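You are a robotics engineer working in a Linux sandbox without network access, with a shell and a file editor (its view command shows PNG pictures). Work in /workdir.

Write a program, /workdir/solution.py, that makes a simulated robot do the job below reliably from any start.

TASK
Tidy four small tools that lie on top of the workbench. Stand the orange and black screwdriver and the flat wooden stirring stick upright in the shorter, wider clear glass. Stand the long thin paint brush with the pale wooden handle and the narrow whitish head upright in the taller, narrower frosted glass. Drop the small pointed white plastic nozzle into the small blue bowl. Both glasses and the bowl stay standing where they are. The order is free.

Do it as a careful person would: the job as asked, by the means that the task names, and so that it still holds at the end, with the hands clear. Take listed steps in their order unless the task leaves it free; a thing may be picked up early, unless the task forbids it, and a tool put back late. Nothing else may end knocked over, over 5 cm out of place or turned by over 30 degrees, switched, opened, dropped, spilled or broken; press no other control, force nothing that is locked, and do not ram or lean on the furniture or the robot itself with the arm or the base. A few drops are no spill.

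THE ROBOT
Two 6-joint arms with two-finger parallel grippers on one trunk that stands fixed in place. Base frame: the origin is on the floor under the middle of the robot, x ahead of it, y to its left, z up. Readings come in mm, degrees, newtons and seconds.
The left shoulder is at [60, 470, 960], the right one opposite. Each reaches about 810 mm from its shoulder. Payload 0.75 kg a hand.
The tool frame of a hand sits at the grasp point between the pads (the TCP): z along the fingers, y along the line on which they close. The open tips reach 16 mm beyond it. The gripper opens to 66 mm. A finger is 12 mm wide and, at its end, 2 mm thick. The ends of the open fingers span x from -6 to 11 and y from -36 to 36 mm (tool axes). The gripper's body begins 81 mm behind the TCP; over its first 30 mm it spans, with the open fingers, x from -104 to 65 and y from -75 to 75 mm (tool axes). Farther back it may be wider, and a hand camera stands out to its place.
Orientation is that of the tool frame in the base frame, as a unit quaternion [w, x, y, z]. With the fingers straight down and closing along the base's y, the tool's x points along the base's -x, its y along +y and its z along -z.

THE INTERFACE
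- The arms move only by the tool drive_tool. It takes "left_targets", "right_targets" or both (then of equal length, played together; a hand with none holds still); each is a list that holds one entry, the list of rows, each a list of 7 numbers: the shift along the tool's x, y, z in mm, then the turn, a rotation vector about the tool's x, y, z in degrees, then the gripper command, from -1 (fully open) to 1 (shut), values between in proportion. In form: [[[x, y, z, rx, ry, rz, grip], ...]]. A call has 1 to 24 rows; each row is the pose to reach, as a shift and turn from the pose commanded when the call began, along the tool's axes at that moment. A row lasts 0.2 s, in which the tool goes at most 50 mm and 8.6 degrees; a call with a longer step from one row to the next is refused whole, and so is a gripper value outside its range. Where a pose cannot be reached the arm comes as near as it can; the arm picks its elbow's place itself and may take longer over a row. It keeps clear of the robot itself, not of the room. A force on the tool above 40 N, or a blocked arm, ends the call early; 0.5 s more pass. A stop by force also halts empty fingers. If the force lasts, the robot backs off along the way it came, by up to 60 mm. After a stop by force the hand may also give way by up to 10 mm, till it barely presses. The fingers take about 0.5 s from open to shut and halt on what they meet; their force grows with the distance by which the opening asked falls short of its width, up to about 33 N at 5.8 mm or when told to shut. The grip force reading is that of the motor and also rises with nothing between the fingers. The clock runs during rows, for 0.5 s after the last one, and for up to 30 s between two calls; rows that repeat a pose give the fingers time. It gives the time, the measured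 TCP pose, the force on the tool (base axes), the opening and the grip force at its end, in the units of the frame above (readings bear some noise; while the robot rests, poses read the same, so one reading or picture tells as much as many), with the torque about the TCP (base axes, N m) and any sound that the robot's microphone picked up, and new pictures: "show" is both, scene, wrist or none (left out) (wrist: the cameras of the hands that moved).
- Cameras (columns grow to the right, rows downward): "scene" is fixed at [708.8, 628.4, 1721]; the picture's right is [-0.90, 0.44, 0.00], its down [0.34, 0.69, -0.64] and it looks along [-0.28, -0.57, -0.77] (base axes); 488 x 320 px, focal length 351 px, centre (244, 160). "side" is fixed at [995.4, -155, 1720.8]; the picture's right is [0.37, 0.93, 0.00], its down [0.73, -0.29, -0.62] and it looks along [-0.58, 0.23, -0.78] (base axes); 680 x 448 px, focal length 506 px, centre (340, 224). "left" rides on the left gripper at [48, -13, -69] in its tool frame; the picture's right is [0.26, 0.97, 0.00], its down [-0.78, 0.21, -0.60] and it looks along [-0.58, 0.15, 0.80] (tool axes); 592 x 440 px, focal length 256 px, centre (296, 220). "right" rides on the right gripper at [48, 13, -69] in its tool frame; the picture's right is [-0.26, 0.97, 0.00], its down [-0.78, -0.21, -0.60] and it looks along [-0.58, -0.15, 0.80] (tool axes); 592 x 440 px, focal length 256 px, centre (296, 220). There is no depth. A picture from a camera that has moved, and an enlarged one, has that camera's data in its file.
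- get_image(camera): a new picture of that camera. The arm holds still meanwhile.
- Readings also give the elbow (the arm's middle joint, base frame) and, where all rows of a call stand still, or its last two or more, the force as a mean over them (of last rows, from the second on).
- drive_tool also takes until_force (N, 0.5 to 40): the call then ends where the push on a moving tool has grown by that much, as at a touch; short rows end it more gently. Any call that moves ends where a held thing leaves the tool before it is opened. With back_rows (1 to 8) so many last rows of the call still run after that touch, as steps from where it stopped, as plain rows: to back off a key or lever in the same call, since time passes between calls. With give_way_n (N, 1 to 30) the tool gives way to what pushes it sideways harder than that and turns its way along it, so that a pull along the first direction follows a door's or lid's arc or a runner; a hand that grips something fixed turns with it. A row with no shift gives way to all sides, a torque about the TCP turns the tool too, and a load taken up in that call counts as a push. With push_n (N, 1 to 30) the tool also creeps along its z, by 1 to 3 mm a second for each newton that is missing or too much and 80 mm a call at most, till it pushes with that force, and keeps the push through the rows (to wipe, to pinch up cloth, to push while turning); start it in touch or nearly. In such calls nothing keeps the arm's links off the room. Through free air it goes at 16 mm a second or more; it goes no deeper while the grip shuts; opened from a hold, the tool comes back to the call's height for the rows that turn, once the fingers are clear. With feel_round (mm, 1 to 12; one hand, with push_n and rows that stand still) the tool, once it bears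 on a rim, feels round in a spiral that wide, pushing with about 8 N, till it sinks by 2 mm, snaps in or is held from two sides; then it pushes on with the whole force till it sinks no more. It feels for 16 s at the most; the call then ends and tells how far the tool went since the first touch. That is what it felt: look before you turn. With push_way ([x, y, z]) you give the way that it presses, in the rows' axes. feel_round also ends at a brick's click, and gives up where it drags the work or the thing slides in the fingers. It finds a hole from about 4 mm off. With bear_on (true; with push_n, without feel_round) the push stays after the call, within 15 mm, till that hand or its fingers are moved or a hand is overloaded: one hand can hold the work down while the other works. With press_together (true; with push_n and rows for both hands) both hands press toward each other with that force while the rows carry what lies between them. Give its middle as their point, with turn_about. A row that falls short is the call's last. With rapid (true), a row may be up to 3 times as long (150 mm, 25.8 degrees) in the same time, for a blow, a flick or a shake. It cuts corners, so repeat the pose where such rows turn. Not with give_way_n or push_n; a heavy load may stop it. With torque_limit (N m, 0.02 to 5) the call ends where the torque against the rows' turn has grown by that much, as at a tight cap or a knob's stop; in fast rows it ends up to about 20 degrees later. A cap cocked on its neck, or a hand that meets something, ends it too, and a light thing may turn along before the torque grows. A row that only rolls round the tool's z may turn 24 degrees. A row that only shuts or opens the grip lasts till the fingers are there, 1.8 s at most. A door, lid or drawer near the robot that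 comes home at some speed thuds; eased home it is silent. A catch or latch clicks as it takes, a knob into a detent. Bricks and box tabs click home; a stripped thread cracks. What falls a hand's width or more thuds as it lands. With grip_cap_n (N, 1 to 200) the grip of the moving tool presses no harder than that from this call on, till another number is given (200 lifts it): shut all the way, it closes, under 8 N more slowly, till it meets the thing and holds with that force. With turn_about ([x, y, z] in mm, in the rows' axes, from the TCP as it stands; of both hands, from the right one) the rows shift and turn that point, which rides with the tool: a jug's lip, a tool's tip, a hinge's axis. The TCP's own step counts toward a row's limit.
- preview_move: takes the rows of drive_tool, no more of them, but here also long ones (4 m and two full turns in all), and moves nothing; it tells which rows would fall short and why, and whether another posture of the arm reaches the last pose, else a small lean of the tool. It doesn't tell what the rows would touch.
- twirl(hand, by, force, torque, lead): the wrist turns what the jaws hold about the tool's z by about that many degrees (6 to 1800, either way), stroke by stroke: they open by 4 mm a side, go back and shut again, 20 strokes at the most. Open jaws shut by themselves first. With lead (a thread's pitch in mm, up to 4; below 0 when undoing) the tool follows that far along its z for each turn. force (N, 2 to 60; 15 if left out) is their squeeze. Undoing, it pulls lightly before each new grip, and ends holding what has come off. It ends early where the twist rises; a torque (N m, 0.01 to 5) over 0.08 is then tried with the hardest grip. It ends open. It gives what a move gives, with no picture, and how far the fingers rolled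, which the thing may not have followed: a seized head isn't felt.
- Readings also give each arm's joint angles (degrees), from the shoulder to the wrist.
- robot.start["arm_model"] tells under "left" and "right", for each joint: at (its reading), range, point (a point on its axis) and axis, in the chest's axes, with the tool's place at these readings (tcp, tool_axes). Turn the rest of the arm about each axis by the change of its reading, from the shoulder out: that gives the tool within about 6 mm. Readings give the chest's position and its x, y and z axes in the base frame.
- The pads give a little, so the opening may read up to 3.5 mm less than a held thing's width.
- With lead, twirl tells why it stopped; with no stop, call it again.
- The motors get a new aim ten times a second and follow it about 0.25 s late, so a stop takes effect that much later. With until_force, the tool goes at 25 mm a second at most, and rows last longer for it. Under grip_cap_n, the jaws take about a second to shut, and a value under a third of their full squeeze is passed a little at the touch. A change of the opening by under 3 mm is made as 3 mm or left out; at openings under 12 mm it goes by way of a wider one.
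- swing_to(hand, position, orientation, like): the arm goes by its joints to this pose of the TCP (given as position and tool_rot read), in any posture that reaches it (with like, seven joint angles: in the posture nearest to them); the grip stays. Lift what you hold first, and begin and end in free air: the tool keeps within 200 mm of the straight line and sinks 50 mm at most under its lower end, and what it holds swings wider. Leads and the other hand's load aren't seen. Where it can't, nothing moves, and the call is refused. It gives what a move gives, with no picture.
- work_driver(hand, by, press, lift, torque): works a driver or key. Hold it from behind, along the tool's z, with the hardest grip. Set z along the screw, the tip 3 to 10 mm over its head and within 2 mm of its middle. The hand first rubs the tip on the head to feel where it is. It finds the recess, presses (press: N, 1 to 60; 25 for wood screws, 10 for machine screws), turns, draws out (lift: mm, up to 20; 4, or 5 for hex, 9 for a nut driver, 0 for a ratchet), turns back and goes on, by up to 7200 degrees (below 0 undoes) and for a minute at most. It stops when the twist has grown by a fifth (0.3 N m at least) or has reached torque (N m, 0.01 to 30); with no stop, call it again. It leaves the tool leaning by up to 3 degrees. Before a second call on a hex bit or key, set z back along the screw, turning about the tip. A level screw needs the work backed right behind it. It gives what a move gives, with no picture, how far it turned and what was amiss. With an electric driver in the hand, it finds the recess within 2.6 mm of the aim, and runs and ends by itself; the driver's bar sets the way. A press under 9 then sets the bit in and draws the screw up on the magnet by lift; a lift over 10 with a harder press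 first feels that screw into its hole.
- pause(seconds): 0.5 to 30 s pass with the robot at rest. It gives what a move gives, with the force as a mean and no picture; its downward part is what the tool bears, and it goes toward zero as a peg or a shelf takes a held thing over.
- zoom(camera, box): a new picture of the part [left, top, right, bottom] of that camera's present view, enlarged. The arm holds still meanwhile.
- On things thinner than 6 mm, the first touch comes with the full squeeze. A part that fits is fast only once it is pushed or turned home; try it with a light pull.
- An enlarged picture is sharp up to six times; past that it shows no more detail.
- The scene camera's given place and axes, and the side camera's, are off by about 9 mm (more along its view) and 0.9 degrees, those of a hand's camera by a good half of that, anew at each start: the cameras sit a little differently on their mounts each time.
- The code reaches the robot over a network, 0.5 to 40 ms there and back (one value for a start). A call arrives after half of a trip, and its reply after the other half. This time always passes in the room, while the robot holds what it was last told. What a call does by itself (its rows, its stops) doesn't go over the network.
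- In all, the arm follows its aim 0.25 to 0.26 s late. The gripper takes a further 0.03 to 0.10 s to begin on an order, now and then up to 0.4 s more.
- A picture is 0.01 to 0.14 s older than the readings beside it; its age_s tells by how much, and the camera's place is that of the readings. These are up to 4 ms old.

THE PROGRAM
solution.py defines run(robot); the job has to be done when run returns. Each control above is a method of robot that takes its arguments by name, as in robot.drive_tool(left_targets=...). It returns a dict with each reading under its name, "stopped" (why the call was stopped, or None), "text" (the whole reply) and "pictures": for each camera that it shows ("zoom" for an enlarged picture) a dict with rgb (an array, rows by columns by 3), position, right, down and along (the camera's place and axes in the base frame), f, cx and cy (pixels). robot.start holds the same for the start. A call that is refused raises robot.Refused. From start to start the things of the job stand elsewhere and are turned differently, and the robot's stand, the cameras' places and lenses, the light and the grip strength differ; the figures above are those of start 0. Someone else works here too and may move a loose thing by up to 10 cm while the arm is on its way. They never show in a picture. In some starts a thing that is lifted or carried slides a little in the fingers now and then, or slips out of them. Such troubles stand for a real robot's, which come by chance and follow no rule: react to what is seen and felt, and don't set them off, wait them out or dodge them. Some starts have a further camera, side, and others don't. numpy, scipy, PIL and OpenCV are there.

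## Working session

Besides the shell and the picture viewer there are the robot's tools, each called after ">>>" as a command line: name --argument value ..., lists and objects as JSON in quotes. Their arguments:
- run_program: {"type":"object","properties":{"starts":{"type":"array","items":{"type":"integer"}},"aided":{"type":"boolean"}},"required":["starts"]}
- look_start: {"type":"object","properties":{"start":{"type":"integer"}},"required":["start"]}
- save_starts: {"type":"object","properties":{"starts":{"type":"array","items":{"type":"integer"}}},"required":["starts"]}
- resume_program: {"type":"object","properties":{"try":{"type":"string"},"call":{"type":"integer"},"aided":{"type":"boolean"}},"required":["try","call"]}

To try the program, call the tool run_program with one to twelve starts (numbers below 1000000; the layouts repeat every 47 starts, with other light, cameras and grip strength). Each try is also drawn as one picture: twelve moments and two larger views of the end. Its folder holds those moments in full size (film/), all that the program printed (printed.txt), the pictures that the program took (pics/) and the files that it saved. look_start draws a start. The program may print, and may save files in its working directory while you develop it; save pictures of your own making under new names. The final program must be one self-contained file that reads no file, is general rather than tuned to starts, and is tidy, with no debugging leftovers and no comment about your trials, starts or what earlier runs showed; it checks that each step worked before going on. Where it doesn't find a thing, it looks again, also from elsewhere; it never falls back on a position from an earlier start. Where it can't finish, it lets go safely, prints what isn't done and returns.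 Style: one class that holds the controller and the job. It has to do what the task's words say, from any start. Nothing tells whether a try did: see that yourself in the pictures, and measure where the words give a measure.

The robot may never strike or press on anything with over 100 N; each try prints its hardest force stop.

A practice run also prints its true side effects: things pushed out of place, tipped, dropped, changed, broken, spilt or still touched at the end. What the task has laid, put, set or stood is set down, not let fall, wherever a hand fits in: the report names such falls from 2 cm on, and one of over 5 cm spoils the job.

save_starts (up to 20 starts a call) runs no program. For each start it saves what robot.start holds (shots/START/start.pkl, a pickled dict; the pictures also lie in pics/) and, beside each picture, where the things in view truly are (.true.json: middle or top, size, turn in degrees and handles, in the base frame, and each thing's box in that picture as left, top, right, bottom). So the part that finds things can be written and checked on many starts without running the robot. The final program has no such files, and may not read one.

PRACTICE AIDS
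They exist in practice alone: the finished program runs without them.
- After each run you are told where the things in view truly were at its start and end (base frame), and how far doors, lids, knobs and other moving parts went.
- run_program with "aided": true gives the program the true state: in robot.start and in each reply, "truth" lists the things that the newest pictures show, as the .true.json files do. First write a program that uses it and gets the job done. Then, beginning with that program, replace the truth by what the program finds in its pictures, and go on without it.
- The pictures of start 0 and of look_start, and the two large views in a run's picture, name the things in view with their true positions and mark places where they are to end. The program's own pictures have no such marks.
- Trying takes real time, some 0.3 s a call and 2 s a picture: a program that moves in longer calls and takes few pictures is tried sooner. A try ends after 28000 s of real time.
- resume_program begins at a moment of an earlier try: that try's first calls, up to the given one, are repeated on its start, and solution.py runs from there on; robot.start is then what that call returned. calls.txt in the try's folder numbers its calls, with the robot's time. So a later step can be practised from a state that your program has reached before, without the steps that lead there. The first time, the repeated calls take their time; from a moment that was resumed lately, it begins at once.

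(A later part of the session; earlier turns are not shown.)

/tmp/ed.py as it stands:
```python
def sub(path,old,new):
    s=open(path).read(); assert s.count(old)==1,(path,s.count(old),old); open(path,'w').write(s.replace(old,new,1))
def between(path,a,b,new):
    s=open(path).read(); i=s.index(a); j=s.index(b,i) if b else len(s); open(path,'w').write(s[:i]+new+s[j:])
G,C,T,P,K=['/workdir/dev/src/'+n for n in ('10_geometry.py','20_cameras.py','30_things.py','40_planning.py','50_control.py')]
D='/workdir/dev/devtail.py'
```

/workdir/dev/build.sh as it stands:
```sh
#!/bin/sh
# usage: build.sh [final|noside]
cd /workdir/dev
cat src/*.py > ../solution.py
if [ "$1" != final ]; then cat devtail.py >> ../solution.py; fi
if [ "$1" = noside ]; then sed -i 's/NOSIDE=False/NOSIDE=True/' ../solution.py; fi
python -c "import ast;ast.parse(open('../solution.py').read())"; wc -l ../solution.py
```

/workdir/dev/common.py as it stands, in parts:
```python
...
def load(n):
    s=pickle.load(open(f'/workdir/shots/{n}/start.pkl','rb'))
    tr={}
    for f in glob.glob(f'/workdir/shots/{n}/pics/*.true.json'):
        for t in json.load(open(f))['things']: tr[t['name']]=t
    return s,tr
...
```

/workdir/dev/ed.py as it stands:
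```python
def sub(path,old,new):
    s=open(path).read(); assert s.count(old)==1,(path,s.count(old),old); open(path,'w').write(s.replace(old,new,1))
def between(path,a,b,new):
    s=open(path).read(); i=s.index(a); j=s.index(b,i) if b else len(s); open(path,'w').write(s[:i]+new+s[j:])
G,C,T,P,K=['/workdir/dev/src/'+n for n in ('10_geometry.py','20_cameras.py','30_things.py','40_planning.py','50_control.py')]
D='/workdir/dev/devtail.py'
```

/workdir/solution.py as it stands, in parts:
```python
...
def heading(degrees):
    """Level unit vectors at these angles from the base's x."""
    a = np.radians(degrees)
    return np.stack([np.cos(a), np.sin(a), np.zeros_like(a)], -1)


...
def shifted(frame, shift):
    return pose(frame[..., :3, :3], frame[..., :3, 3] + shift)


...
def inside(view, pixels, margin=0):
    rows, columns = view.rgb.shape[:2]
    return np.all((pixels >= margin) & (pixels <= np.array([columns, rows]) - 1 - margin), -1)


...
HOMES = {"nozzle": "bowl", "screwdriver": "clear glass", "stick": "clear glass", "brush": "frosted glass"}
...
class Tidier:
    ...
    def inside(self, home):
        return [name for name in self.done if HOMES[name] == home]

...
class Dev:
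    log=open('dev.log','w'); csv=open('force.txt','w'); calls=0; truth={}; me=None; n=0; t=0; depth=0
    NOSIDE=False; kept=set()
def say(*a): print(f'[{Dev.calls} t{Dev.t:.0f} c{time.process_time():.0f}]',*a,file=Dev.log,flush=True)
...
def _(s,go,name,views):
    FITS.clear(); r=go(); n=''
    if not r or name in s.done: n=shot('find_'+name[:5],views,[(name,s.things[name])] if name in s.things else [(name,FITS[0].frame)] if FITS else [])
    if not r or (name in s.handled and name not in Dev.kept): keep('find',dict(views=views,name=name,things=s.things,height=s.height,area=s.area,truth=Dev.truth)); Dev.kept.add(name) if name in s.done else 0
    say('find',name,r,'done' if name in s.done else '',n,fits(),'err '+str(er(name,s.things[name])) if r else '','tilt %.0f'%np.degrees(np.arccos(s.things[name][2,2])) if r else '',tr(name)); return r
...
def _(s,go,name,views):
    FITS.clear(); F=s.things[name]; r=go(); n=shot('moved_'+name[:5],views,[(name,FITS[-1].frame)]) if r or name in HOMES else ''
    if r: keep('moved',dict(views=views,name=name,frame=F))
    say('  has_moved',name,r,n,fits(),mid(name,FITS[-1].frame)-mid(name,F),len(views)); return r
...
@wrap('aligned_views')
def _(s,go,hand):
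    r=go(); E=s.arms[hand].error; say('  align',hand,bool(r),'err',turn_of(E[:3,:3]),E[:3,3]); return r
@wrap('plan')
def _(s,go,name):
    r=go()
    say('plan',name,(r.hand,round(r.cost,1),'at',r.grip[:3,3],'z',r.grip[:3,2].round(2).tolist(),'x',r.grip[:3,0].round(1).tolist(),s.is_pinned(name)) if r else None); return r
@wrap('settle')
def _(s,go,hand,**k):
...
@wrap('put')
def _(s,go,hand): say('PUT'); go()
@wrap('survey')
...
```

>>> run_program --starts '[27,68,69,70,77,82,75,80]' --aided true

```text
start 27: the program ran to its end; ended at 417 s after 414 calls; force stops 0; side effects: none; picture: runs/017_start27/film.png
truly, at the start (base frame, mm): sash brush middle [359.0, 360.0, 922.0], turned -178.0 degrees; frosted glass middle [580.0, 316.0, 938.0], turned -164.0 degrees; cross screwdriver middle [417.0, 168.0, 895.0], turned -171.0 degrees; drinking glass middle [474.0, 68.0, 929.0], turned -129.0 degrees; stirring stick middle [483.0, -7.0, 882.0], turned 0.0 degrees; cartridge nozzle middle [298.0, -144.0, 887.0], turned -67.0 degrees; small bowl middle [514.0, -132.0, 902.0], turned -25.0 degrees; cordless driver bit middle [320.0, 412.0, 908.0], turned to -0.5 degrees (shut 0.0, open 360.0); cordless driver direction switch middle [446.0, 398.0, 907.0], slid to 0.0 (shut 0.0, open 14.0); cordless driver trigger middle [397.0, 476.0, 909.0], slid to -0.0 (shut 0.0, open 8.0); cordless driver middle [409.0, 485.0, 909.0], turned -170.0 degrees
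truly, at the end (base frame, mm): sash brush middle [590.0, 333.0, 1027.0], turned 123.0 degrees; frosted glass middle [580.0, 316.0, 938.0], turned -164.0 degrees; cross screwdriver middle [473.0, 69.0, 993.0], turned -174.0 degrees; drinking glass middle [474.0, 68.0, 929.0], turned -129.0 degrees; stirring stick middle [446.0, 46.0, 1031.0], turned 36.0 degrees; cartridge nozzle middle [518.0, -131.0, 891.0], turned -126.0 degrees; small bowl middle [514.0, -132.0, 902.0], turned -25.0 degrees; cordless driver bit middle [320.0, 412.0, 908.0], turned to -0.5 degrees (shut 0.0, open 360.0); cordless driver trigger middle [397.0, 476.0, 909.0], slid to -0.0 (shut 0.0, open 8.0); cordless driver middle [409.0, 485.0, 909.0], turned -170.0 degrees; battery pack A middle [407.0, 593.0, 911.0], turned -170.0 degrees; cordless driver direction switch middle [446.0, 398.0, 907.0], slid to 0.0 (shut 0.0, open 14.0); battery pack A latch middle [447.0, 603.0, 911.0], turned to 0.0 degrees (shut 0.0, open 60.0)
truly, parts that move: cordless driver bit turns from 0 (shut) to 360 (open) degrees: -0.5 at the start, -0.5 to -0.5 on the way, -0.5 at the end; cordless driver direction switch slides from 0 (shut) to 14 (open) mm: 0 at the start, 0 to 0 on the way, 0 at the end; cordless driver trigger slides from 0 (shut) to 8 (open) mm: -0 at the start, -0 to -0 on the way, -0 at the end; battery pack A latch turns from 0 (shut) to 60 (open) degrees: 0 at the start, 0 to 0 on the way, 0 at the end; heat gun switch slides from 0 (shut) to 14 (open) mm: 0 at the start, 0 to 0 on the way, 0 at the end
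the left hand was stopped: stopped in row 6 (left hand): the held thing left the tool; the commanded pose is now the measured one
the nozzle is in the bowl
the screwdriver is in the clear glass
the stick is in the clear glass
the brush is in the frosted glass

start 68: the program ran to its end; ended at 360 s after 354 calls; force stops 0; side effects: none; picture: runs/017_start68/film.png
truly, at the start (base frame, mm): sash brush middle [409.0, 360.0, 922.0], turned -178.0 degrees; frosted glass middle [477.0, 244.0, 938.0], turned 20.0 degrees; cross screwdriver middle [470.0, 150.0, 895.0], turned 0.0 degrees; drinking glass middle [548.0, 67.0, 929.0], turned -42.0 degrees; stirring stick middle [374.0, -15.0, 882.0], turned -177.0 degrees; cartridge nozzle middle [405.0, -168.0, 887.0], turned 74.0 degrees; small bowl middle [669.0, -152.0, 902.0], turned -59.0 degrees; cordless driver bit middle [370.0, 412.0, 908.0], turned to -0.5 degrees (shut 0.0, open 360.0); cordless driver direction switch middle [496.0, 398.0, 907.0], slid to 0.0 (shut 0.0, open 14.0)
truly, at the end (base frame, mm): sash brush middle [473.0, 264.0, 1027.0], turned 110.0 degrees; frosted glass middle [477.0, 244.0, 938.0], turned 20.0 degrees; cross screwdriver middle [549.0, 65.0, 993.0], turned 153.0 degrees; drinking glass middle [548.0, 67.0, 929.0], turned -42.0 degrees; stirring stick middle [511.0, 80.0, 1029.0], turned 162.0 degrees; cartridge nozzle middle [669.0, -165.0, 891.0], turned 171.0 degrees; small bowl middle [669.0, -152.0, 902.0], turned -59.0 degrees; cordless driver bit middle [370.0, 412.0, 908.0], turned to -0.5 degrees (shut 0.0, open 360.0); cordless driver trigger middle [447.0, 476.0, 909.0], slid to -0.0 (shut 0.0, open 8.0); cordless driver middle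 [459.0, 485.0, 909.0], turned -170.0 degrees; battery pack A middle [457.0, 593.0, 911.0], turned -170.0 degrees; cordless driver direction switch middle [496.0, 398.0, 907.0], slid to 0.0 (shut 0.0, open 14.0); battery pack A latch middle [497.0, 603.0, 911.0], turned to 0.0 degrees (shut 0.0, open 60.0)
truly, parts that move: cordless driver bit turns from 0 (shut) to 360 (open) degrees: -0.5 at the start, -0.5 to -0.5 on the way, -0.5 at the end; cordless driver direction switch slides from 0 (shut) to 14 (open) mm: 0 at the start, 0 to 0 on the way, 0 at the end; cordless driver trigger slides from 0 (shut) to 8 (open) mm: -0 at the start, -0 to -0 on the way, -0 at the end; battery pack A latch turns from 0 (shut) to 60 (open) degrees: 0 at the start, 0 to 0 on the way, 0 at the end; heat gun switch slides from 0 (shut) to 14 (open) mm: 0 at the start, 0 to 0 on the way, 0 at the end
the nozzle is in the bowl
the screwdriver is in the clear glass
the stick is in the clear glass
the brush is in the frosted glass

start 69: the program ran to its end; ended at 371 s after 374 calls; force stops 0; side effects: none; picture: runs/017_start69/film.png
truly, at the start (base frame, mm): sash brush middle [461.0, 293.0, 927.0], turned -155.0 degrees; frosted glass middle [685.0, 231.0, 938.0], turned 15.0 degrees; cross screwdriver middle [480.0, 224.0, 895.0], turned -58.0 degrees; drinking glass middle [603.0, 22.0, 929.0], turned -116.0 degrees; stirring stick middle [520.0, -60.0, 882.0], turned 0.0 degrees; cartridge nozzle middle [413.0, -152.0, 887.0], turned -143.0 degrees; small bowl middle [632.0, -194.0, 902.0], turned 90.0 degrees; cordless driver bit middle [420.0, 362.0, 908.0], turned to -0.5 degrees (shut 0.0, open 360.0); cordless driver direction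 switch middle [546.0, 348.0, 907.0], slid to 0.0 (shut 0.0, open 14.0); cordless driver trigger middle [497.0, 426.0, 909.0], slid to -0.0 (shut 0.0, open 8.0); cordless driver middle [510.0, 434.0, 909.0], turned -170.0 degrees
truly, at the end (base frame, mm): sash brush middle [674.0, 247.0, 1027.0], turned 154.0 degrees; frosted glass middle [685.0, 231.0, 938.0], turned 15.0 degrees; cross screwdriver middle [606.0, 25.0, 993.0], turned 176.0 degrees; drinking glass middle [603.0, 22.0, 929.0], turned -116.0 degrees; stirring stick middle [568.0, 5.0, 1029.0], turned 26.0 degrees; cartridge nozzle middle [619.0, -189.0, 892.0], turned -130.0 degrees; small bowl middle [632.0, -194.0, 902.0], turned 90.0 degrees; cordless driver bit middle [420.0, 362.0, 908.0], turned to -0.5 degrees (shut 0.0, open 360.0); cordless driver trigger middle [497.0, 426.0, 909.0], slid to -0.0 (shut 0.0, open 8.0); battery pack A middle [507.0, 543.0, 911.0], turned -170.0 degrees; cordless driver middle [510.0, 434.0, 909.0], turned -170.0 degrees; cordless driver direction switch middle [546.0, 348.0, 907.0], slid to 0.0 (shut 0.0, open 14.0)
truly, parts that move: cordless driver bit turns from 0 (shut) to 360 (open) degrees: -0.5 at the start, -0.5 to -0.5 on the way, -0.5 at the end; cordless driver direction switch slides from 0 (shut) to 14 (open) mm: 0 at the start, 0 to 0 on the way, 0 at the end; cordless driver trigger slides from 0 (shut) to 8 (open) mm: -0 at the start, -0 to -0 on the way, -0 at the end; battery pack A latch turns from 0 (shut) to 60 (open) degrees: 0 at the start, 0 to 0 on the way, 0 at the end; heat gun switch slides from 0 (shut) to 14 (open) mm: 0 at the start, 0 to 0 on the way, 0 at the end
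the nozzle is in the bowl
the screwdriver is in the clear glass
the stick is in the clear glass
the brush is in the frosted glass

start 70: the program ran to its end; ended at 353 s after 397 calls; force stops 0; side effects: none; picture: runs/017_start70/film.png
truly, at the start (base frame, mm): sash brush middle [409.0, 360.0, 922.0], turned -178.0 degrees; frosted glass middle [553.0, 336.0, 938.0], turned 105.0 degrees; cross screwdriver middle [418.0, 191.0, 895.0], turned 152.0 degrees; drinking glass middle [594.0, 125.0, 929.0], turned -150.0 degrees; stirring stick middle [470.0, -10.0, 882.0], turned 0.0 degrees; cartridge nozzle middle [396.0, -99.0, 887.0], turned -81.0 degrees; small bowl middle [562.0, -126.0, 902.0], turned -4.0 degrees; cordless driver bit middle [370.0, 412.0, 908.0], turned to -0.5 degrees (shut 0.0, open 360.0); cordless driver direction switch middle [496.0, 398.0, 907.0], slid to 0.0 (shut 0.0, open 14.0); cordless driver trigger middle [447.0, 476.0, 909.0], slid to -0.0 (shut 0.0, open 8.0); cordless driver middle [459.0, 485.0, 909.0], turned -170.0 degrees
truly, at the end (base frame, mm): sash brush middle [535.0, 343.0, 1027.0], turned 126.0 degrees; frosted glass middle [553.0, 336.0, 938.0], turned 105.0 degrees; cross screwdriver middle [596.0, 122.0, 993.0], turned -163.0 degrees; drinking glass middle [594.0, 125.0, 929.0], turned -150.0 degrees; stirring stick middle [555.0, 121.0, 1029.0], turned 6.0 degrees; cartridge nozzle middle [564.0, -143.0, 891.0], turned -174.0 degrees; small bowl middle [562.0, -126.0, 902.0], turned -4.0 degrees; cordless driver bit middle [370.0, 412.0, 908.0], turned to -0.5 degrees (shut 0.0, open 360.0); cordless driver trigger middle [447.0, 476.0, 909.0], slid to -0.0 (shut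 0.0, open 8.0); cordless driver middle [459.0, 485.0, 909.0], turned -170.0 degrees; battery pack A middle [457.0, 593.0, 911.0], turned -170.0 degrees; cordless driver direction switch middle [496.0, 398.0, 907.0], slid to 0.0 (shut 0.0, open 14.0)
truly, parts that move: cordless driver bit turns from 0 (shut) to 360 (open) degrees: -0.5 at the start, -0.5 to -0.5 on the way, -0.5 at the end; cordless driver direction switch slides from 0 (shut) to 14 (open) mm: 0 at the start, 0 to 0 on the way, 0 at the end; cordless driver trigger slides from 0 (shut) to 8 (open) mm: -0 at the start, -0 to -0 on the way, -0 at the end; heat gun switch slides from 0 (shut) to 14 (open) mm: 0 at the start, 0 to 0 on the way, 0 at the end; battery pack A latch turns from 0 (shut) to 60 (open) degrees: 0 at the start, 0 to 0 on the way, 0 at the end
the nozzle is in the bowl
the screwdriver is in the clear glass
the stick is in the clear glass
the brush is in the frosted glass

start 77: the program ran to its end; ended at 344 s after 350 calls; force stops 0; side effects: none; picture: runs/017_start77/film.png
truly, at the start (base frame, mm): sash brush middle [459.0, 310.0, 922.0], turned -178.0 degrees; frosted glass middle [609.0, 269.0, 938.0], turned 25.0 degrees; cross screwdriver middle [454.0, 94.0, 895.0], turned 0.0 degrees; drinking glass middle [495.0, 27.0, 929.0], turned -89.0 degrees; stirring stick middle [520.0, -60.0, 882.0], turned 0.0 degrees; cartridge nozzle middle [462.0, -163.0, 887.0], turned 4.0 degrees; small bowl middle [637.0, -194.0, 902.0], turned 22.0 degrees; cordless driver bit middle [420.0, 362.0, 908.0], turned to -0.5 degrees (shut 0.0, open 360.0)
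truly, at the end (base frame, mm): sash brush middle [591.0, 265.0, 1028.0], turned 111.0 degrees; frosted glass middle [609.0, 269.0, 938.0], turned 25.0 degrees; cross screwdriver middle [497.0, 30.0, 993.0], turned -178.0 degrees; drinking glass middle [495.0, 27.0, 929.0], turned -89.0 degrees; stirring stick middle [467.0, 5.0, 1031.0], turned 39.0 degrees; cartridge nozzle middle [633.0, -208.0, 889.0], turned -173.0 degrees; small bowl middle [637.0, -194.0, 902.0], turned 22.0 degrees; cordless driver bit middle [420.0, 362.0, 908.0], turned to -0.5 degrees (shut 0.0, open 360.0); cordless driver trigger middle [497.0, 426.0, 909.0], slid to -0.0 (shut 0.0, open 8.0); battery pack A middle [507.0, 543.0, 911.0], turned -170.0 degrees; cordless driver middle [509.0, 435.0, 909.0], turned -170.0 degrees; cordless driver direction switch middle [546.0, 348.0, 907.0], slid to 0.0 (shut 0.0, open 14.0)
truly, parts that move: cordless driver bit turns from 0 (shut) to 360 (open) degrees: -0.5 at the start, -0.5 to -0.5 on the way, -0.5 at the end; cordless driver trigger slides from 0 (shut) to 8 (open) mm: -0 at the start, -0 to -0 on the way, -0 at the end; cordless driver direction switch slides from 0 (shut) to 14 (open) mm: 0 at the start, 0 to 0 on the way, 0 at the end; heat gun switch slides from 0 (shut) to 14 (open) mm: 0 at the start, 0 to 0 on the way, 0 at the end
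the nozzle is in the bowl
the screwdriver is in the clear glass
the stick is in the clear glass
the brush is in the frosted glass

start 82: the program ran to its end; ended at 343 s after 336 calls; force stops 0; side effects: none; picture: runs/017_start82/film.png
truly, at the start (base frame, mm): sash brush middle [459.0, 360.0, 922.0], turned -178.0 degrees; frosted glass middle [632.0, 325.0, 938.0], turned -150.0 degrees; cross screwdriver middle [391.0, 208.0, 895.0], turned -8.0 degrees; drinking glass middle [626.0, 78.0, 929.0], turned -7.0 degrees; stirring stick middle [471.0, -36.0, 882.0], turned 90.0 degrees; cartridge nozzle middle [426.0, -71.0, 887.0], turned -81.0 degrees; small bowl middle [612.0, -121.0, 902.0], turned -25.0 degrees; cordless driver bit middle [420.0, 412.0, 908.0], turned to -0.5 degrees (shut 0.0, open 360.0)
truly, at the end (base frame, mm): sash brush middle [633.0, 345.0, 1027.0], turned 123.0 degrees; frosted glass middle [632.0, 325.0, 938.0], turned -150.0 degrees; cross screwdriver middle [628.0, 75.0, 993.0], turned 177.0 degrees; drinking glass middle [626.0, 78.0, 929.0], turned -7.0 degrees; stirring stick middle [587.0, 88.0, 1029.0], turned 165.0 degrees; cartridge nozzle middle [614.0, -131.0, 889.0], turned -110.0 degrees; small bowl middle [612.0, -121.0, 902.0], turned -25.0 degrees; cordless driver bit middle [420.0, 412.0, 908.0], turned to -0.5 degrees (shut 0.0, open 360.0); cordless driver trigger middle [497.0, 476.0, 909.0], slid to -0.0 (shut 0.0, open 8.0); cordless driver middle [509.0, 485.0, 909.0], turned -170.0 degrees; battery pack A middle [507.0, 593.0, 911.0], turned -170.0 degrees; cordless driver direction switch middle [546.0, 398.0, 907.0], slid to 0.0 (shut 0.0, open 14.0); battery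 pack A latch middle [547.0, 603.0, 911.0], turned to 0.0 degrees (shut 0.0, open 60.0)
truly, parts that move: cordless driver bit turns from 0 (shut) to 360 (open) degrees: -0.5 at the start, -0.5 to -0.5 on the way, -0.5 at the end; cordless driver trigger slides from 0 (shut) to 8 (open) mm: -0 at the start, -0 to -0 on the way, -0 at the end; cordless driver direction switch slides from 0 (shut) to 14 (open) mm: 0 at the start, 0 to 0 on the way, 0 at the end; battery pack A latch turns from 0 (shut) to 60 (open) degrees: 0 at the start, 0 to 0 on the way, 0 at the end; heat gun switch slides from 0 (shut) to 14 (open) mm: 0 at the start, 0 to 0 on the way, 0 at the end
the nozzle is in the bowl
the screwdriver is in the clear glass
the stick is in the clear glass
the brush is in the frosted glass

start 75: the program ran to its end; ended at 387 s after 419 calls; force stops 0; side effects: none; picture: runs/017_start75/film.png
truly, at the start (base frame, mm): sash brush middle [409.0, 360.0, 922.0], turned -178.0 degrees; frosted glass middle [497.0, 281.0, 938.0], turned 96.0 degrees; cross screwdriver middle [367.0, 185.0, 895.0], turned -178.0 degrees; drinking glass middle [579.0, 44.0, 929.0], turned -59.0 degrees; stirring stick middle [397.0, -42.0, 882.0], turned 83.0 degrees; cartridge nozzle middle [306.0, -74.0, 887.0], turned 6.0 degrees; small bowl middle [544.0, -158.0, 902.0], turned 18.0 degrees; cordless driver bit middle [370.0, 412.0, 908.0], turned to -0.5 degrees (shut 0.0, open 360.0); cordless driver direction switch middle [496.0, 398.0, 907.0], slid to 0.0 (shut 0.0, open 14.0)
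truly, at the end (base frame, mm): sash brush middle [479.0, 275.0, 1028.0], turned 120.0 degrees; frosted glass middle [497.0, 281.0, 938.0], turned 96.0 degrees; cross screwdriver middle [582.0, 40.0, 993.0], turned -103.0 degrees; drinking glass middle [579.0, 44.0, 929.0], turned -59.0 degrees; stirring stick middle [541.0, 48.0, 1030.0], turned 172.0 degrees; cartridge nozzle middle [550.0, -166.0, 889.0], turned -108.0 degrees; small bowl middle [544.0, -158.0, 902.0], turned 18.0 degrees; cordless driver bit middle [370.0, 412.0, 908.0], turned to -0.5 degrees (shut 0.0, open 360.0); cordless driver trigger middle [447.0, 476.0, 909.0], slid to -0.0 (shut 0.0, open 8.0); cordless driver middle [459.0, 485.0, 909.0], turned -170.0 degrees; battery pack A middle [457.0, 593.0, 911.0], turned -170.0 degrees; cordless driver direction switch middle [496.0, 398.0, 907.0], slid to 0.0 (shut 0.0, open 14.0); battery pack A latch middle [497.0, 603.0, 911.0], turned to 0.0 degrees (shut 0.0, open 60.0)
truly, parts that move: cordless driver bit turns from 0 (shut) to 360 (open) degrees: -0.5 at the start, -0.5 to -0.5 on the way, -0.5 at the end; cordless driver direction switch slides from 0 (shut) to 14 (open) mm: 0 at the start, 0 to 0 on the way, 0 at the end; cordless driver trigger slides from 0 (shut) to 8 (open) mm: -0 at the start, -0 to -0 on the way, -0 at the end; battery pack A latch turns from 0 (shut) to 60 (open) degrees: 0 at the start, 0 to 0 on the way, 0 at the end; heat gun switch slides from 0 (shut) to 14 (open) mm: 0 at the start, 0 to 0 on the way, 0 at the end
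the screwdriver has been moved
the nozzle is in the bowl
the screwdriver is in the clear glass
the stick is in the clear glass
the brush is in the frosted glass

start 80: the program ran to its end; ended at 354 s after 330 calls; force stops 0; side effects: none; picture: runs/017_start80/film.png
truly, at the start (base frame, mm): sash brush middle [363.0, 353.0, 924.0], turned -151.0 degrees; frosted glass middle [505.0, 256.0, 938.0], turned 60.0 degrees; cross screwdriver middle [350.0, 219.0, 895.0], turned 24.0 degrees; drinking glass middle [461.0, 85.0, 929.0], turned -6.0 degrees; stirring stick middle [370.0, -70.0, 882.0], turned 89.0 degrees; cartridge nozzle middle [244.0, -146.0, 887.0], turned 34.0 degrees; small bowl middle [517.0, -137.0, 902.0], turned -89.0 degrees; cordless driver bit middle [320.0, 412.0, 908.0], turned to -0.5 degrees (shut 0.0, open 360.0); cordless driver direction switch middle [446.0, 398.0, 907.0], slid to 0.0 (shut 0.0, open 14.0); cordless driver trigger middle [397.0, 476.0, 909.0], slid to -0.0 (shut 0.0, open 8.0); cordless driver middle [409.0, 485.0, 909.0], turned -170.0 degrees
truly, at the end (base frame, mm): sash brush middle [521.0, 267.0, 1027.0], turned 177.0 degrees; frosted glass middle [505.0, 256.0, 938.0], turned 60.0 degrees; cross screwdriver middle [464.0, 88.0, 993.0], turned -172.0 degrees; drinking glass middle [461.0, 85.0, 929.0], turned -6.0 degrees; stirring stick middle [425.0, 68.0, 1029.0], turned 23.0 degrees; cartridge nozzle middle [509.0, -143.0, 891.0], turned -105.0 degrees; small bowl middle [517.0, -137.0, 902.0], turned -89.0 degrees; cordless driver bit middle [320.0, 412.0, 908.0], turned to -0.5 degrees (shut 0.0, open 360.0); cordless driver trigger middle [397.0, 476.0, 909.0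], slid to -0.0 (shut 0.0, open 8.0); cordless driver middle [409.0, 485.0, 909.0], turned -170.0 degrees; battery pack A middle [407.0, 593.0, 911.0], turned -170.0 degrees; cordless driver direction switch middle [446.0, 398.0, 907.0], slid to 0.0 (shut 0.0, open 14.0); battery pack A latch middle [447.0, 603.0, 911.0], turned to 0.0 degrees (shut 0.0, open 60.0)
truly, parts that move: cordless driver bit turns from 0 (shut) to 360 (open) degrees: -0.5 at the start, -0.5 to -0.5 on the way, -0.5 at the end; cordless driver direction switch slides from 0 (shut) to 14 (open) mm: 0 at the start, 0 to 0 on the way, 0 at the end; cordless driver trigger slides from 0 (shut) to 8 (open) mm: -0 at the start, -0 to -0 on the way, -0 at the end; battery pack A latch turns from 0 (shut) to 60 (open) degrees: 0 at the start, 0 to 0 on the way, 0 at the end; heat gun switch slides from 0 (shut) to 14 (open) mm: 0 at the start, 0 to 0 on the way, 0 at the end
the nozzle is in the bowl
the screwdriver is in the clear glass
the stick is in the clear glass
the brush is in the frosted glass
```

```bash
cd /workdir; python dev/sum.py 017; cat dev/sum.py; grep -n -B12 -A6 "left the tool" runs/017_start27/dev.log | cut -c1-220
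```

```text
 27 held err/q br4/0.41 no10/0.39 sc4/0.59 st4/0.54 views 4 | first bo84 fr59 cl61 br75 sc72 st70 no83 | in br53 no60 sc46 st58 | F26 noalign 0
 68 held err/q br2/0.51 no5/0.34 sc4/0.57 st2/0.61 views 3 | first bo85 fr61 cl67 br72 sc62 st65 no87 | in br49 no69 sc53 st54 | F33 noalign 5
 69 held err/q br3/0.45 no5/0.29 sc5/0.59 st1/0.60 views 4 | first bo83 fr50 cl69 br72 sc41 st76 no91 | in br51 no65 sc49 st60 | F29 noalign 0
 70 held err/q br3/0.48 no7/0.25 sc3/0.56 st2/0.61 views 4 | first bo88 fr56 cl64 br74 sc75 st73 no90 | in br41 no72 sc50 st61 | F33 noalign 0
 75 held err/q br2/0.47 no7/0.21 sc4/0.61 st2/0.56 views 4 | first bo83 fr69 cl68 br72 sc73 st79 no87 | in br45 no68 sc58 st61 | F27 noalign 0
 77 held err/q br3/0.48 no7/0.16 sc4/0.60 st4/0.60 views 3 | first bo86 fr61 cl72 br72 sc68 st75 no84 | in br51 no66 sc42 st72 | F31 noalign 5
 80 held err/q br3/0.38 no3/0.38 sc4/0.56 st1/0.52 views 4 | first bo80 fr57 cl59 br65 sc66 st75 no89 | in br43 no77 sc63 st53 | F25 noalign 0
 82 held err/q br2/0.48 no8/0.24 sc3/0.62 st2/0.53 views 4 | first bo80 fr59 cl70 br71 sc66 st79 no89 | in br57 no52 sc44 st56 | F33 noalign 0
"""usage: sum.py RUNPREFIX : one line of margins per try"""
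import sys,glob,re,numpy as np
for d in sorted(glob.glob(f'/workdir/runs/{sys.argv[1]}_start*'),key=lambda s:int(s.split('start')[1])):
    L=open(d+'/dev.log').read().split('\n'); name=None; E={}; Q={}; nv=9; F={}; first={}
    for l in L:
        m=re.search(r'PICK (\w+)',l)
        if m: name=m[1]; n=0
        m=re.search(r'load (\w+) \d+ (\w+) q ([\d. ]+) d .*err \[(.*)\]',l)
        if m:
            n+=1
            if n>1: E.setdefault(name,[]).append(np.array(m[4].split(),float)); Q.setdefault(name,[]).append(max(map(float,m[3].split()))); nv=min(nv,len(m[2]))
        m=re.search(r'find ([a-z ]+?) True (done)? .*?(q.*) err',l)
        if m:
            q=max(float(x) for x in re.findall(r'q(-?[\d.]+)',m[3]))
            if m[2]: F[m[1]]=min(F.get(m[1],9),q)
            else: first.setdefault(m[1],q)
    off=np.median(np.concatenate([v for k,v in E.items() if k!='nozzle']),0)
    f=np.array([l.split()[9:12] for l in open(d+'/force.txt')],float)
    print(d.split('start')[1].rjust(3),'held err/q',' '.join('%s%.0f/%.2f'%(k[:2],np.linalg.norm(np.array(v)-off,axis=1).max(),min(Q[k])) for k,v in sorted(E.items())),'views',nv,'| first',' '.join('%s%.0f'%(k[:2],100*v) for k,v in first.items()),'| in',' '.join('%s%.0f'%(k[:2],100*v) for k,v in sorted(F.items())),'| F%.0f'%np.linalg.norm(f,axis=1).max(),'noalign',sum('align' in l and 'False' in l for l in L))
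145-[184 t202 c56]   travel left [377.1  -4.3 981.3] q [ 66.   31.6  65.5 -31.6  67.5  77.9] free 56
146-[186 t203 c56]   settle left 1 [ 0.2 -1.9  3.4] [-0.1 -0.5 -0.9] 0.2 F [ 2.3 -6.3  5.4] trim [-0.1  0.   0.3  0.1  0.   0. ]
147-[187 t203 c57]   align left True err [ 0.5 -5.9  5.8] [  2.5 -11.6  -8.6]
148-[189 t203 c57]   has_moved clear glass False  q0.64/s2.1 [-0.8 -0.2  0. ] 3
149-[189 t203 c57]   has_moved stick False 22 q0.67/s2.3 [-1.7  0.1 -0. ] 3
150-[189 t203 c57]   has_moved bowl False  q0.81/s2.6 [-1.5 -0.2 -0.1] 3
151-[191 t207 c57]   settle left 1 [0.4 1.4 4.6] [ 0.3 -1.3  0.7] 0.5 F [ 2.4 -4.3  5.4] trim [ 0.   0.4  0.3 -0.1 -0.2  0.2]
152-[192 t207 c58]   align left True err [-0.3 -6.   5.6] [ 3.3 -8.8 -6.9]
153-[194 t207 c58]   has_moved stick False 23 q0.63/s2.2 [-0.   0.2  0. ] 3
154-[195 t210 c58]   grip left 48 -> 48.0 0.2 tcp [399.   -4.9 924.9]
155-[196 t211 c58]   settle left 0 [ 0.4 -0.9  3.2] [ 0.4 -0.9  3.2] 0.5 F [-12.5  19.2   1.7] trim [ 0.   0.4  0.3 -0.1 -0.2  0.2]
156-[197 t212 c58]   grip left 0 -> 22.7 32.1 tcp [421.1  -8.1 899.4]
157:[198 t215 c58] >>> the left hand was stopped: stopped in row 6 (left hand): the held thing left the tool; the commanded pose is now the measured one
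158-[199 t216 c58]   grip left 48 -> 47.9 0.1 tcp [387.   -6.4 951.4]
159-[201 t222 c58]   travel left [ 250.  470. 1200.] q [ -0.1 -25.2  86.7   0.  118.5  -0.1] free 50
160-[202 t224 c58]   grip left 66.0 -> 65.9 0.0 tcp [ 243.5  465.7 1206.2]
161-[213 t227 c58]   travel left [ 426.4  431.9 1080. ] q [  1.3  -6.3  94.6   8.7  79.9 -65.9] free 65
162-[214 t227 c59]   align left True err [-2.9  4.3  4.7] [ 4.7 -2.5  0.8]
163-[215 t231 c59]   travel right [ 322.4  -54.9 1084.4] q [ 66.4  20.6  60.2 -21.8  90.4  59.8] free 65
```

View /workdir/runs/017_start27/film.png

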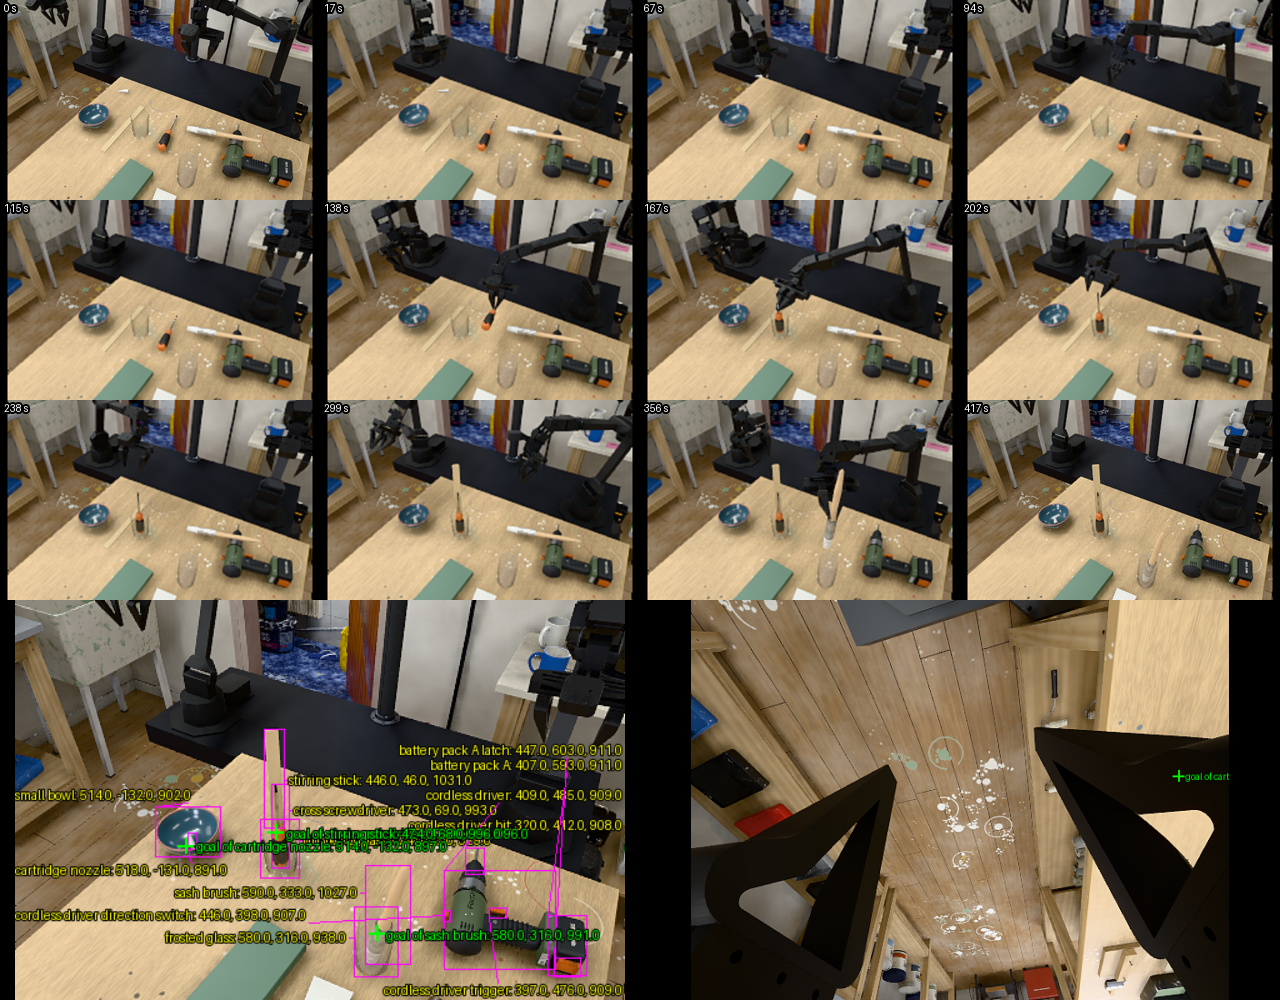

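```bash
cd /workdir/dev; cp -r src src_v4; python - <<'E'
from ed import *
sub(D,"NOSIDE=False; kept=set()","NOSIDE=False; FAKE=False; kept=set()")
sub(D,"def _(s,go,hand): say('PUT'); go()","""def _(s,go,hand):
    say('PUT')
    if Dev.FAKE:
        home=HOMES[s.arms[hand].load.name]; r=np.random.default_rng(Dev.calls); d=heading(r.uniform(0,360))*r.uniform(25,100)
        for k in [home]+s.inside(home): s.things[k]=shifted(s.things[k],d)
        say('FAKE',home,d)
    go()""")
E
cat >> build.sh <<'E'
if [ "$2" = fake ]; then sed -i 's/FAKE=False/FAKE=True/' ../solution.py; fi
E
sh build.sh noside fake; grep -n "NOSIDE=" ../solution.py
```

```text
1765 ../solution.py
1656:    NOSIDE=True; FAKE=True; kept=set()
```

>>> run_program --starts '[95,99,104,108]' --aided true

```text
start 95: the program ran to its end; ended at 430 s after 417 calls; force stops 0; side effects: none; picture: runs/018_start95/film.png
truly, at the start (base frame, mm): sash brush middle [410.0, 354.0, 923.0], turned -178.0 degrees; frosted glass middle [579.0, 246.0, 938.0], turned 22.0 degrees; cross screwdriver middle [363.0, 238.0, 895.0], turned -19.0 degrees; drinking glass middle [462.0, 104.0, 929.0], turned -79.0 degrees; stirring stick middle [432.0, -10.0, 882.0], turned 175.0 degrees; cartridge nozzle middle [543.0, -144.0, 887.0], turned -127.0 degrees; small bowl middle [662.0, -176.0, 902.0], turned 80.0 degrees; cordless driver bit middle [370.0, 412.0, 908.0], turned to -0.5 degrees (shut 0.0, open 360.0); cordless driver direction switch middle [496.0, 398.0, 907.0], slid to 0.0 (shut 0.0, open 14.0)
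truly, at the end (base frame, mm): sash brush middle [597.0, 252.0, 1028.0], turned 110.0 degrees; frosted glass middle [579.0, 246.0, 938.0], turned 22.0 degrees; cross screwdriver middle [464.0, 105.0, 993.0], turned 169.0 degrees; drinking glass middle [462.0, 104.0, 929.0], turned -79.0 degrees; stirring stick middle [424.0, 116.0, 1029.0], turned 162.0 degrees; cartridge nozzle middle [657.0, -188.0, 889.0], turned -169.0 degrees; small bowl middle [662.0, -176.0, 902.0], turned 80.0 degrees; cordless driver bit middle [370.0, 412.0, 908.0], turned to -0.5 degrees (shut 0.0, open 360.0); cordless driver trigger middle [447.0, 476.0, 909.0], slid to -0.0 (shut 0.0, open 8.0); cordless driver middle [459.0, 485.0, 909.0], turned -170.0 degrees; battery pack A middle [457.0, 593.0, 911.0], turned -170.0 degrees; cordless driver direction switch middle [496.0, 398.0, 907.0], slid to 0.0 (shut 0.0, open 14.0); battery pack A latch middle [497.0, 603.0, 911.0], turned to 0.0 degrees (shut 0.0, open 60.0)
truly, parts that move: cordless driver bit turns from 0 (shut) to 360 (open) degrees: -0.5 at the start, -0.5 to -0.5 on the way, -0.5 at the end; cordless driver direction switch slides from 0 (shut) to 14 (open) mm: 0 at the start, 0 to 0 on the way, 0 at the end; cordless driver trigger slides from 0 (shut) to 8 (open) mm: -0 at the start, -0 to -0 on the way, -0 at the end; battery pack A latch turns from 0 (shut) to 60 (open) degrees: 0 at the start, 0 to 0 on the way, 0 at the end; heat gun switch slides from 0 (shut) to 14 (open) mm: 0 at the start, 0 to 0 on the way, 0 at the end
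looking again for screwdriver
the bowl is not where it was
the frosted glass is not where it was
the clear glass is not where it was
the clear glass is not where it was
the nozzle is in the bowl
the screwdriver is in the clear glass
the stick is in the clear glass
the brush is in the frosted glass

start 99: the program ran to its end; ended at 383 s after 363 calls; force stops 0; side effects: none; picture: runs/018_start99/film.png
truly, at the start (base frame, mm): sash brush middle [359.0, 360.0, 922.0], turned -178.0 degrees; frosted glass middle [529.0, 299.0, 938.0], turned 131.0 degrees; cross screwdriver middle [304.0, 172.0, 895.0], turned 17.0 degrees; drinking glass middle [525.0, 73.0, 929.0], turned -115.0 degrees; stirring stick middle [420.0, -10.0, 882.0], turned 0.0 degrees; cartridge nozzle middle [275.0, -101.0, 887.0], turned 11.0 degrees; small bowl middle [626.0, -162.0, 902.0], turned 48.0 degrees; cordless driver bit middle [320.0, 412.0, 908.0], turned to -0.5 degrees (shut 0.0, open 360.0); cordless driver direction switch middle [446.0, 398.0, 907.0], slid to 0.0 (shut 0.0, open 14.0); cordless driver trigger middle [397.0, 476.0, 909.0], slid to -0.0 (shut 0.0, open 8.0); cordless driver middle [409.0, 485.0, 909.0], turned -170.0 degrees
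truly, at the end (base frame, mm): sash brush middle [547.0, 306.0, 1028.0], turned 113.0 degrees; frosted glass middle [529.0, 299.0, 938.0], turned 131.0 degrees; cross screwdriver middle [528.0, 75.0, 993.0], turned 167.0 degrees; drinking glass middle [525.0, 73.0, 929.0], turned -115.0 degrees; stirring stick middle [486.0, 84.0, 1028.0], turned -15.0 degrees; cartridge nozzle middle [620.0, -166.0, 891.0], turned -154.0 degrees; small bowl middle [626.0, -162.0, 902.0], turned 48.0 degrees; cordless driver bit middle [320.0, 412.0, 908.0], turned to -0.5 degrees (shut 0.0, open 360.0); cordless driver trigger middle [397.0, 476.0, 909.0], slid to -0.0 (shut 0.0, open 8.0); cordless driver middle [409.0, 485.0, 909.0], turned -170.0 degrees; battery pack A middle [407.0, 593.0, 911.0], turned -170.0 degrees; cordless driver direction switch middle [446.0, 398.0, 907.0], slid to 0.0 (shut 0.0, open 14.0); battery pack A latch middle [447.0, 603.0, 911.0], turned to 0.0 degrees (shut 0.0, open 60.0)
truly, parts that move: cordless driver bit turns from 0 (shut) to 360 (open) degrees: -0.5 at the start, -0.5 to -0.5 on the way, -0.5 at the end; cordless driver direction switch slides from 0 (shut) to 14 (open) mm: 0 at the start, 0 to 0 on the way, 0 at the end; cordless driver trigger slides from 0 (shut) to 8 (open) mm: -0 at the start, -0 to -0 on the way, -0 at the end; battery pack A latch turns from 0 (shut) to 60 (open) degrees: 0 at the start, 0 to 0 on the way, 0 at the end; heat gun switch slides from 0 (shut) to 14 (open) mm: 0 at the start, 0 to 0 on the way, 0 at the end
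the bowl is not where it was
the clear glass is not where it was
the clear glass is not where it was
the frosted glass is not where it was
the nozzle is in the bowl
the screwdriver is in the clear glass
the stick is in the clear glass
the brush is in the frosted glass

start 104: the program ran to its end; ended at 419 s after 415 calls; force stops 0; side effects: none; picture: runs/018_start104/film.png
truly, at the start (base frame, mm): sash brush middle [459.0, 410.0, 922.0], turned -178.0 degrees; frosted glass middle [597.0, 292.0, 938.0], turned -169.0 degrees; cross screwdriver middle [396.0, 175.0, 895.0], turned 71.0 degrees; drinking glass middle [533.0, 133.0, 929.0], turned -121.0 degrees; stirring stick middle [520.0, 40.0, 882.0], turned 0.0 degrees; cartridge nozzle middle [494.0, -107.0, 887.0], turned -10.0 degrees; small bowl middle [608.0, -103.0, 902.0], turned 1.0 degrees; cordless driver bit middle [420.0, 462.0, 908.0], turned to -0.5 degrees (shut 0.0, open 360.0)
truly, at the end (base frame, mm): sash brush middle [595.0, 310.0, 1028.0], turned 40.0 degrees; frosted glass middle [597.0, 292.0, 938.0], turned -169.0 degrees; cross screwdriver middle [534.0, 132.0, 993.0], turned -179.0 degrees; drinking glass middle [533.0, 133.0, 929.0], turned -121.0 degrees; stirring stick middle [517.0, 165.0, 1031.0], turned -63.0 degrees; cartridge nozzle middle [593.0, -115.0, 889.0], turned 141.0 degrees; small bowl middle [608.0, -103.0, 902.0], turned 1.0 degrees; cordless driver bit middle [420.0, 462.0, 908.0], turned to -0.5 degrees (shut 0.0, open 360.0); cordless driver trigger middle [497.0, 526.0, 909.0], slid to -0.0 (shut 0.0, open 8.0); cordless driver middle [509.0, 535.0, 909.0], turned -170.0 degrees; cordless driver direction switch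 middle [546.0, 448.0, 907.0], slid to 0.0 (shut 0.0, open 14.0); battery pack A middle [507.0, 643.0, 911.0], turned -170.0 degrees
truly, parts that move: cordless driver bit turns from 0 (shut) to 360 (open) degrees: -0.5 at the start, -0.5 to -0.5 on the way, -0.5 at the end; cordless driver trigger slides from 0 (shut) to 8 (open) mm: -0 at the start, -0 to -0 on the way, -0 at the end; cordless driver direction switch slides from 0 (shut) to 14 (open) mm: 0 at the start, 0 to 0 on the way, 0 at the end; heat gun switch slides from 0 (shut) to 14 (open) mm: 0 at the start, 0 to 0 on the way, 0 at the end
the bowl is not where it was
the clear glass is not where it was
the clear glass is not where it was
the frosted glass is not where it was
the nozzle is in the bowl
the screwdriver is in the clear glass
the stick is in the clear glass
the brush is in the frosted glass

start 108: the program ran to its end; ended at 377 s after 372 calls; force stops 0; side effects: none; picture: runs/018_start108/film.png
truly, at the start (base frame, mm): sash brush middle [459.0, 360.0, 922.0], turned -178.0 degrees; frosted glass middle [608.0, 343.0, 938.0], turned -89.0 degrees; cross screwdriver middle [401.0, 137.0, 895.0], turned 96.0 degrees; drinking glass middle [518.0, 70.0, 929.0], turned 124.0 degrees; stirring stick middle [520.0, -10.0, 882.0], turned 0.0 degrees; cartridge nozzle middle [377.0, -164.0, 887.0], turned -140.0 degrees; small bowl middle [652.0, -142.0, 902.0], turned -79.0 degrees; cordless driver bit middle [420.0, 412.0, 908.0], turned to -0.5 degrees (shut 0.0, open 360.0); cordless driver direction switch middle [546.0, 398.0, 907.0], slid to 0.0 (shut 0.0, open 14.0); cordless driver trigger middle [497.0, 476.0, 909.0], slid to -0.0 (shut 0.0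, open 8.0); cordless driver middle [509.0, 485.0, 909.0], turned -170.0 degrees
truly, at the end (base frame, mm): sash brush middle [591.0, 331.0, 1025.0], turned 119.0 degrees; frosted glass middle [609.0, 344.0, 938.0], turned -88.0 degrees; cross screwdriver middle [539.0, 77.0, 993.0], turned 30.0 degrees; drinking glass middle [518.0, 70.0, 929.0], turned 125.0 degrees; stirring stick middle [481.0, 80.0, 1030.0], turned -14.0 degrees; cartridge nozzle middle [642.0, -133.0, 891.0], turned -170.0 degrees; small bowl middle [652.0, -142.0, 902.0], turned -79.0 degrees; cordless driver bit middle [420.0, 412.0, 908.0], turned to -0.5 degrees (shut 0.0, open 360.0); cordless driver trigger middle [497.0, 476.0, 909.0], slid to -0.0 (shut 0.0, open 8.0); cordless driver middle [509.0, 485.0, 909.0], turned -170.0 degrees; battery pack A middle [507.0, 593.0, 911.0], turned -170.0 degrees; cordless driver direction switch middle [546.0, 398.0, 907.0], slid to 0.0 (shut 0.0, open 14.0); battery pack A latch middle [547.0, 603.0, 911.0], turned to 0.0 degrees (shut 0.0, open 60.0)
truly, parts that move: cordless driver bit turns from 0 (shut) to 360 (open) degrees: -0.5 at the start, -0.5 to -0.5 on the way, -0.5 at the end; cordless driver direction switch slides from 0 (shut) to 14 (open) mm: 0 at the start, 0 to 0 on the way, 0 at the end; cordless driver trigger slides from 0 (shut) to 8 (open) mm: -0 at the start, -0 to -0 on the way, -0 at the end; battery pack A latch turns from 0 (shut) to 60 (open) degrees: 0 at the start, 0 to 0 on the way, 0 at the end; heat gun switch slides from 0 (shut) to 14 (open) mm: 0 at the start, 0 to 0 on the way, 0 at the end
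the bowl is not where it was
the clear glass is not where it was
the clear glass is not where it was
the frosted glass is not where it was
the nozzle is in the bowl
the screwdriver is in the clear glass
the stick is in the clear glass
the brush is in the frosted glass
```

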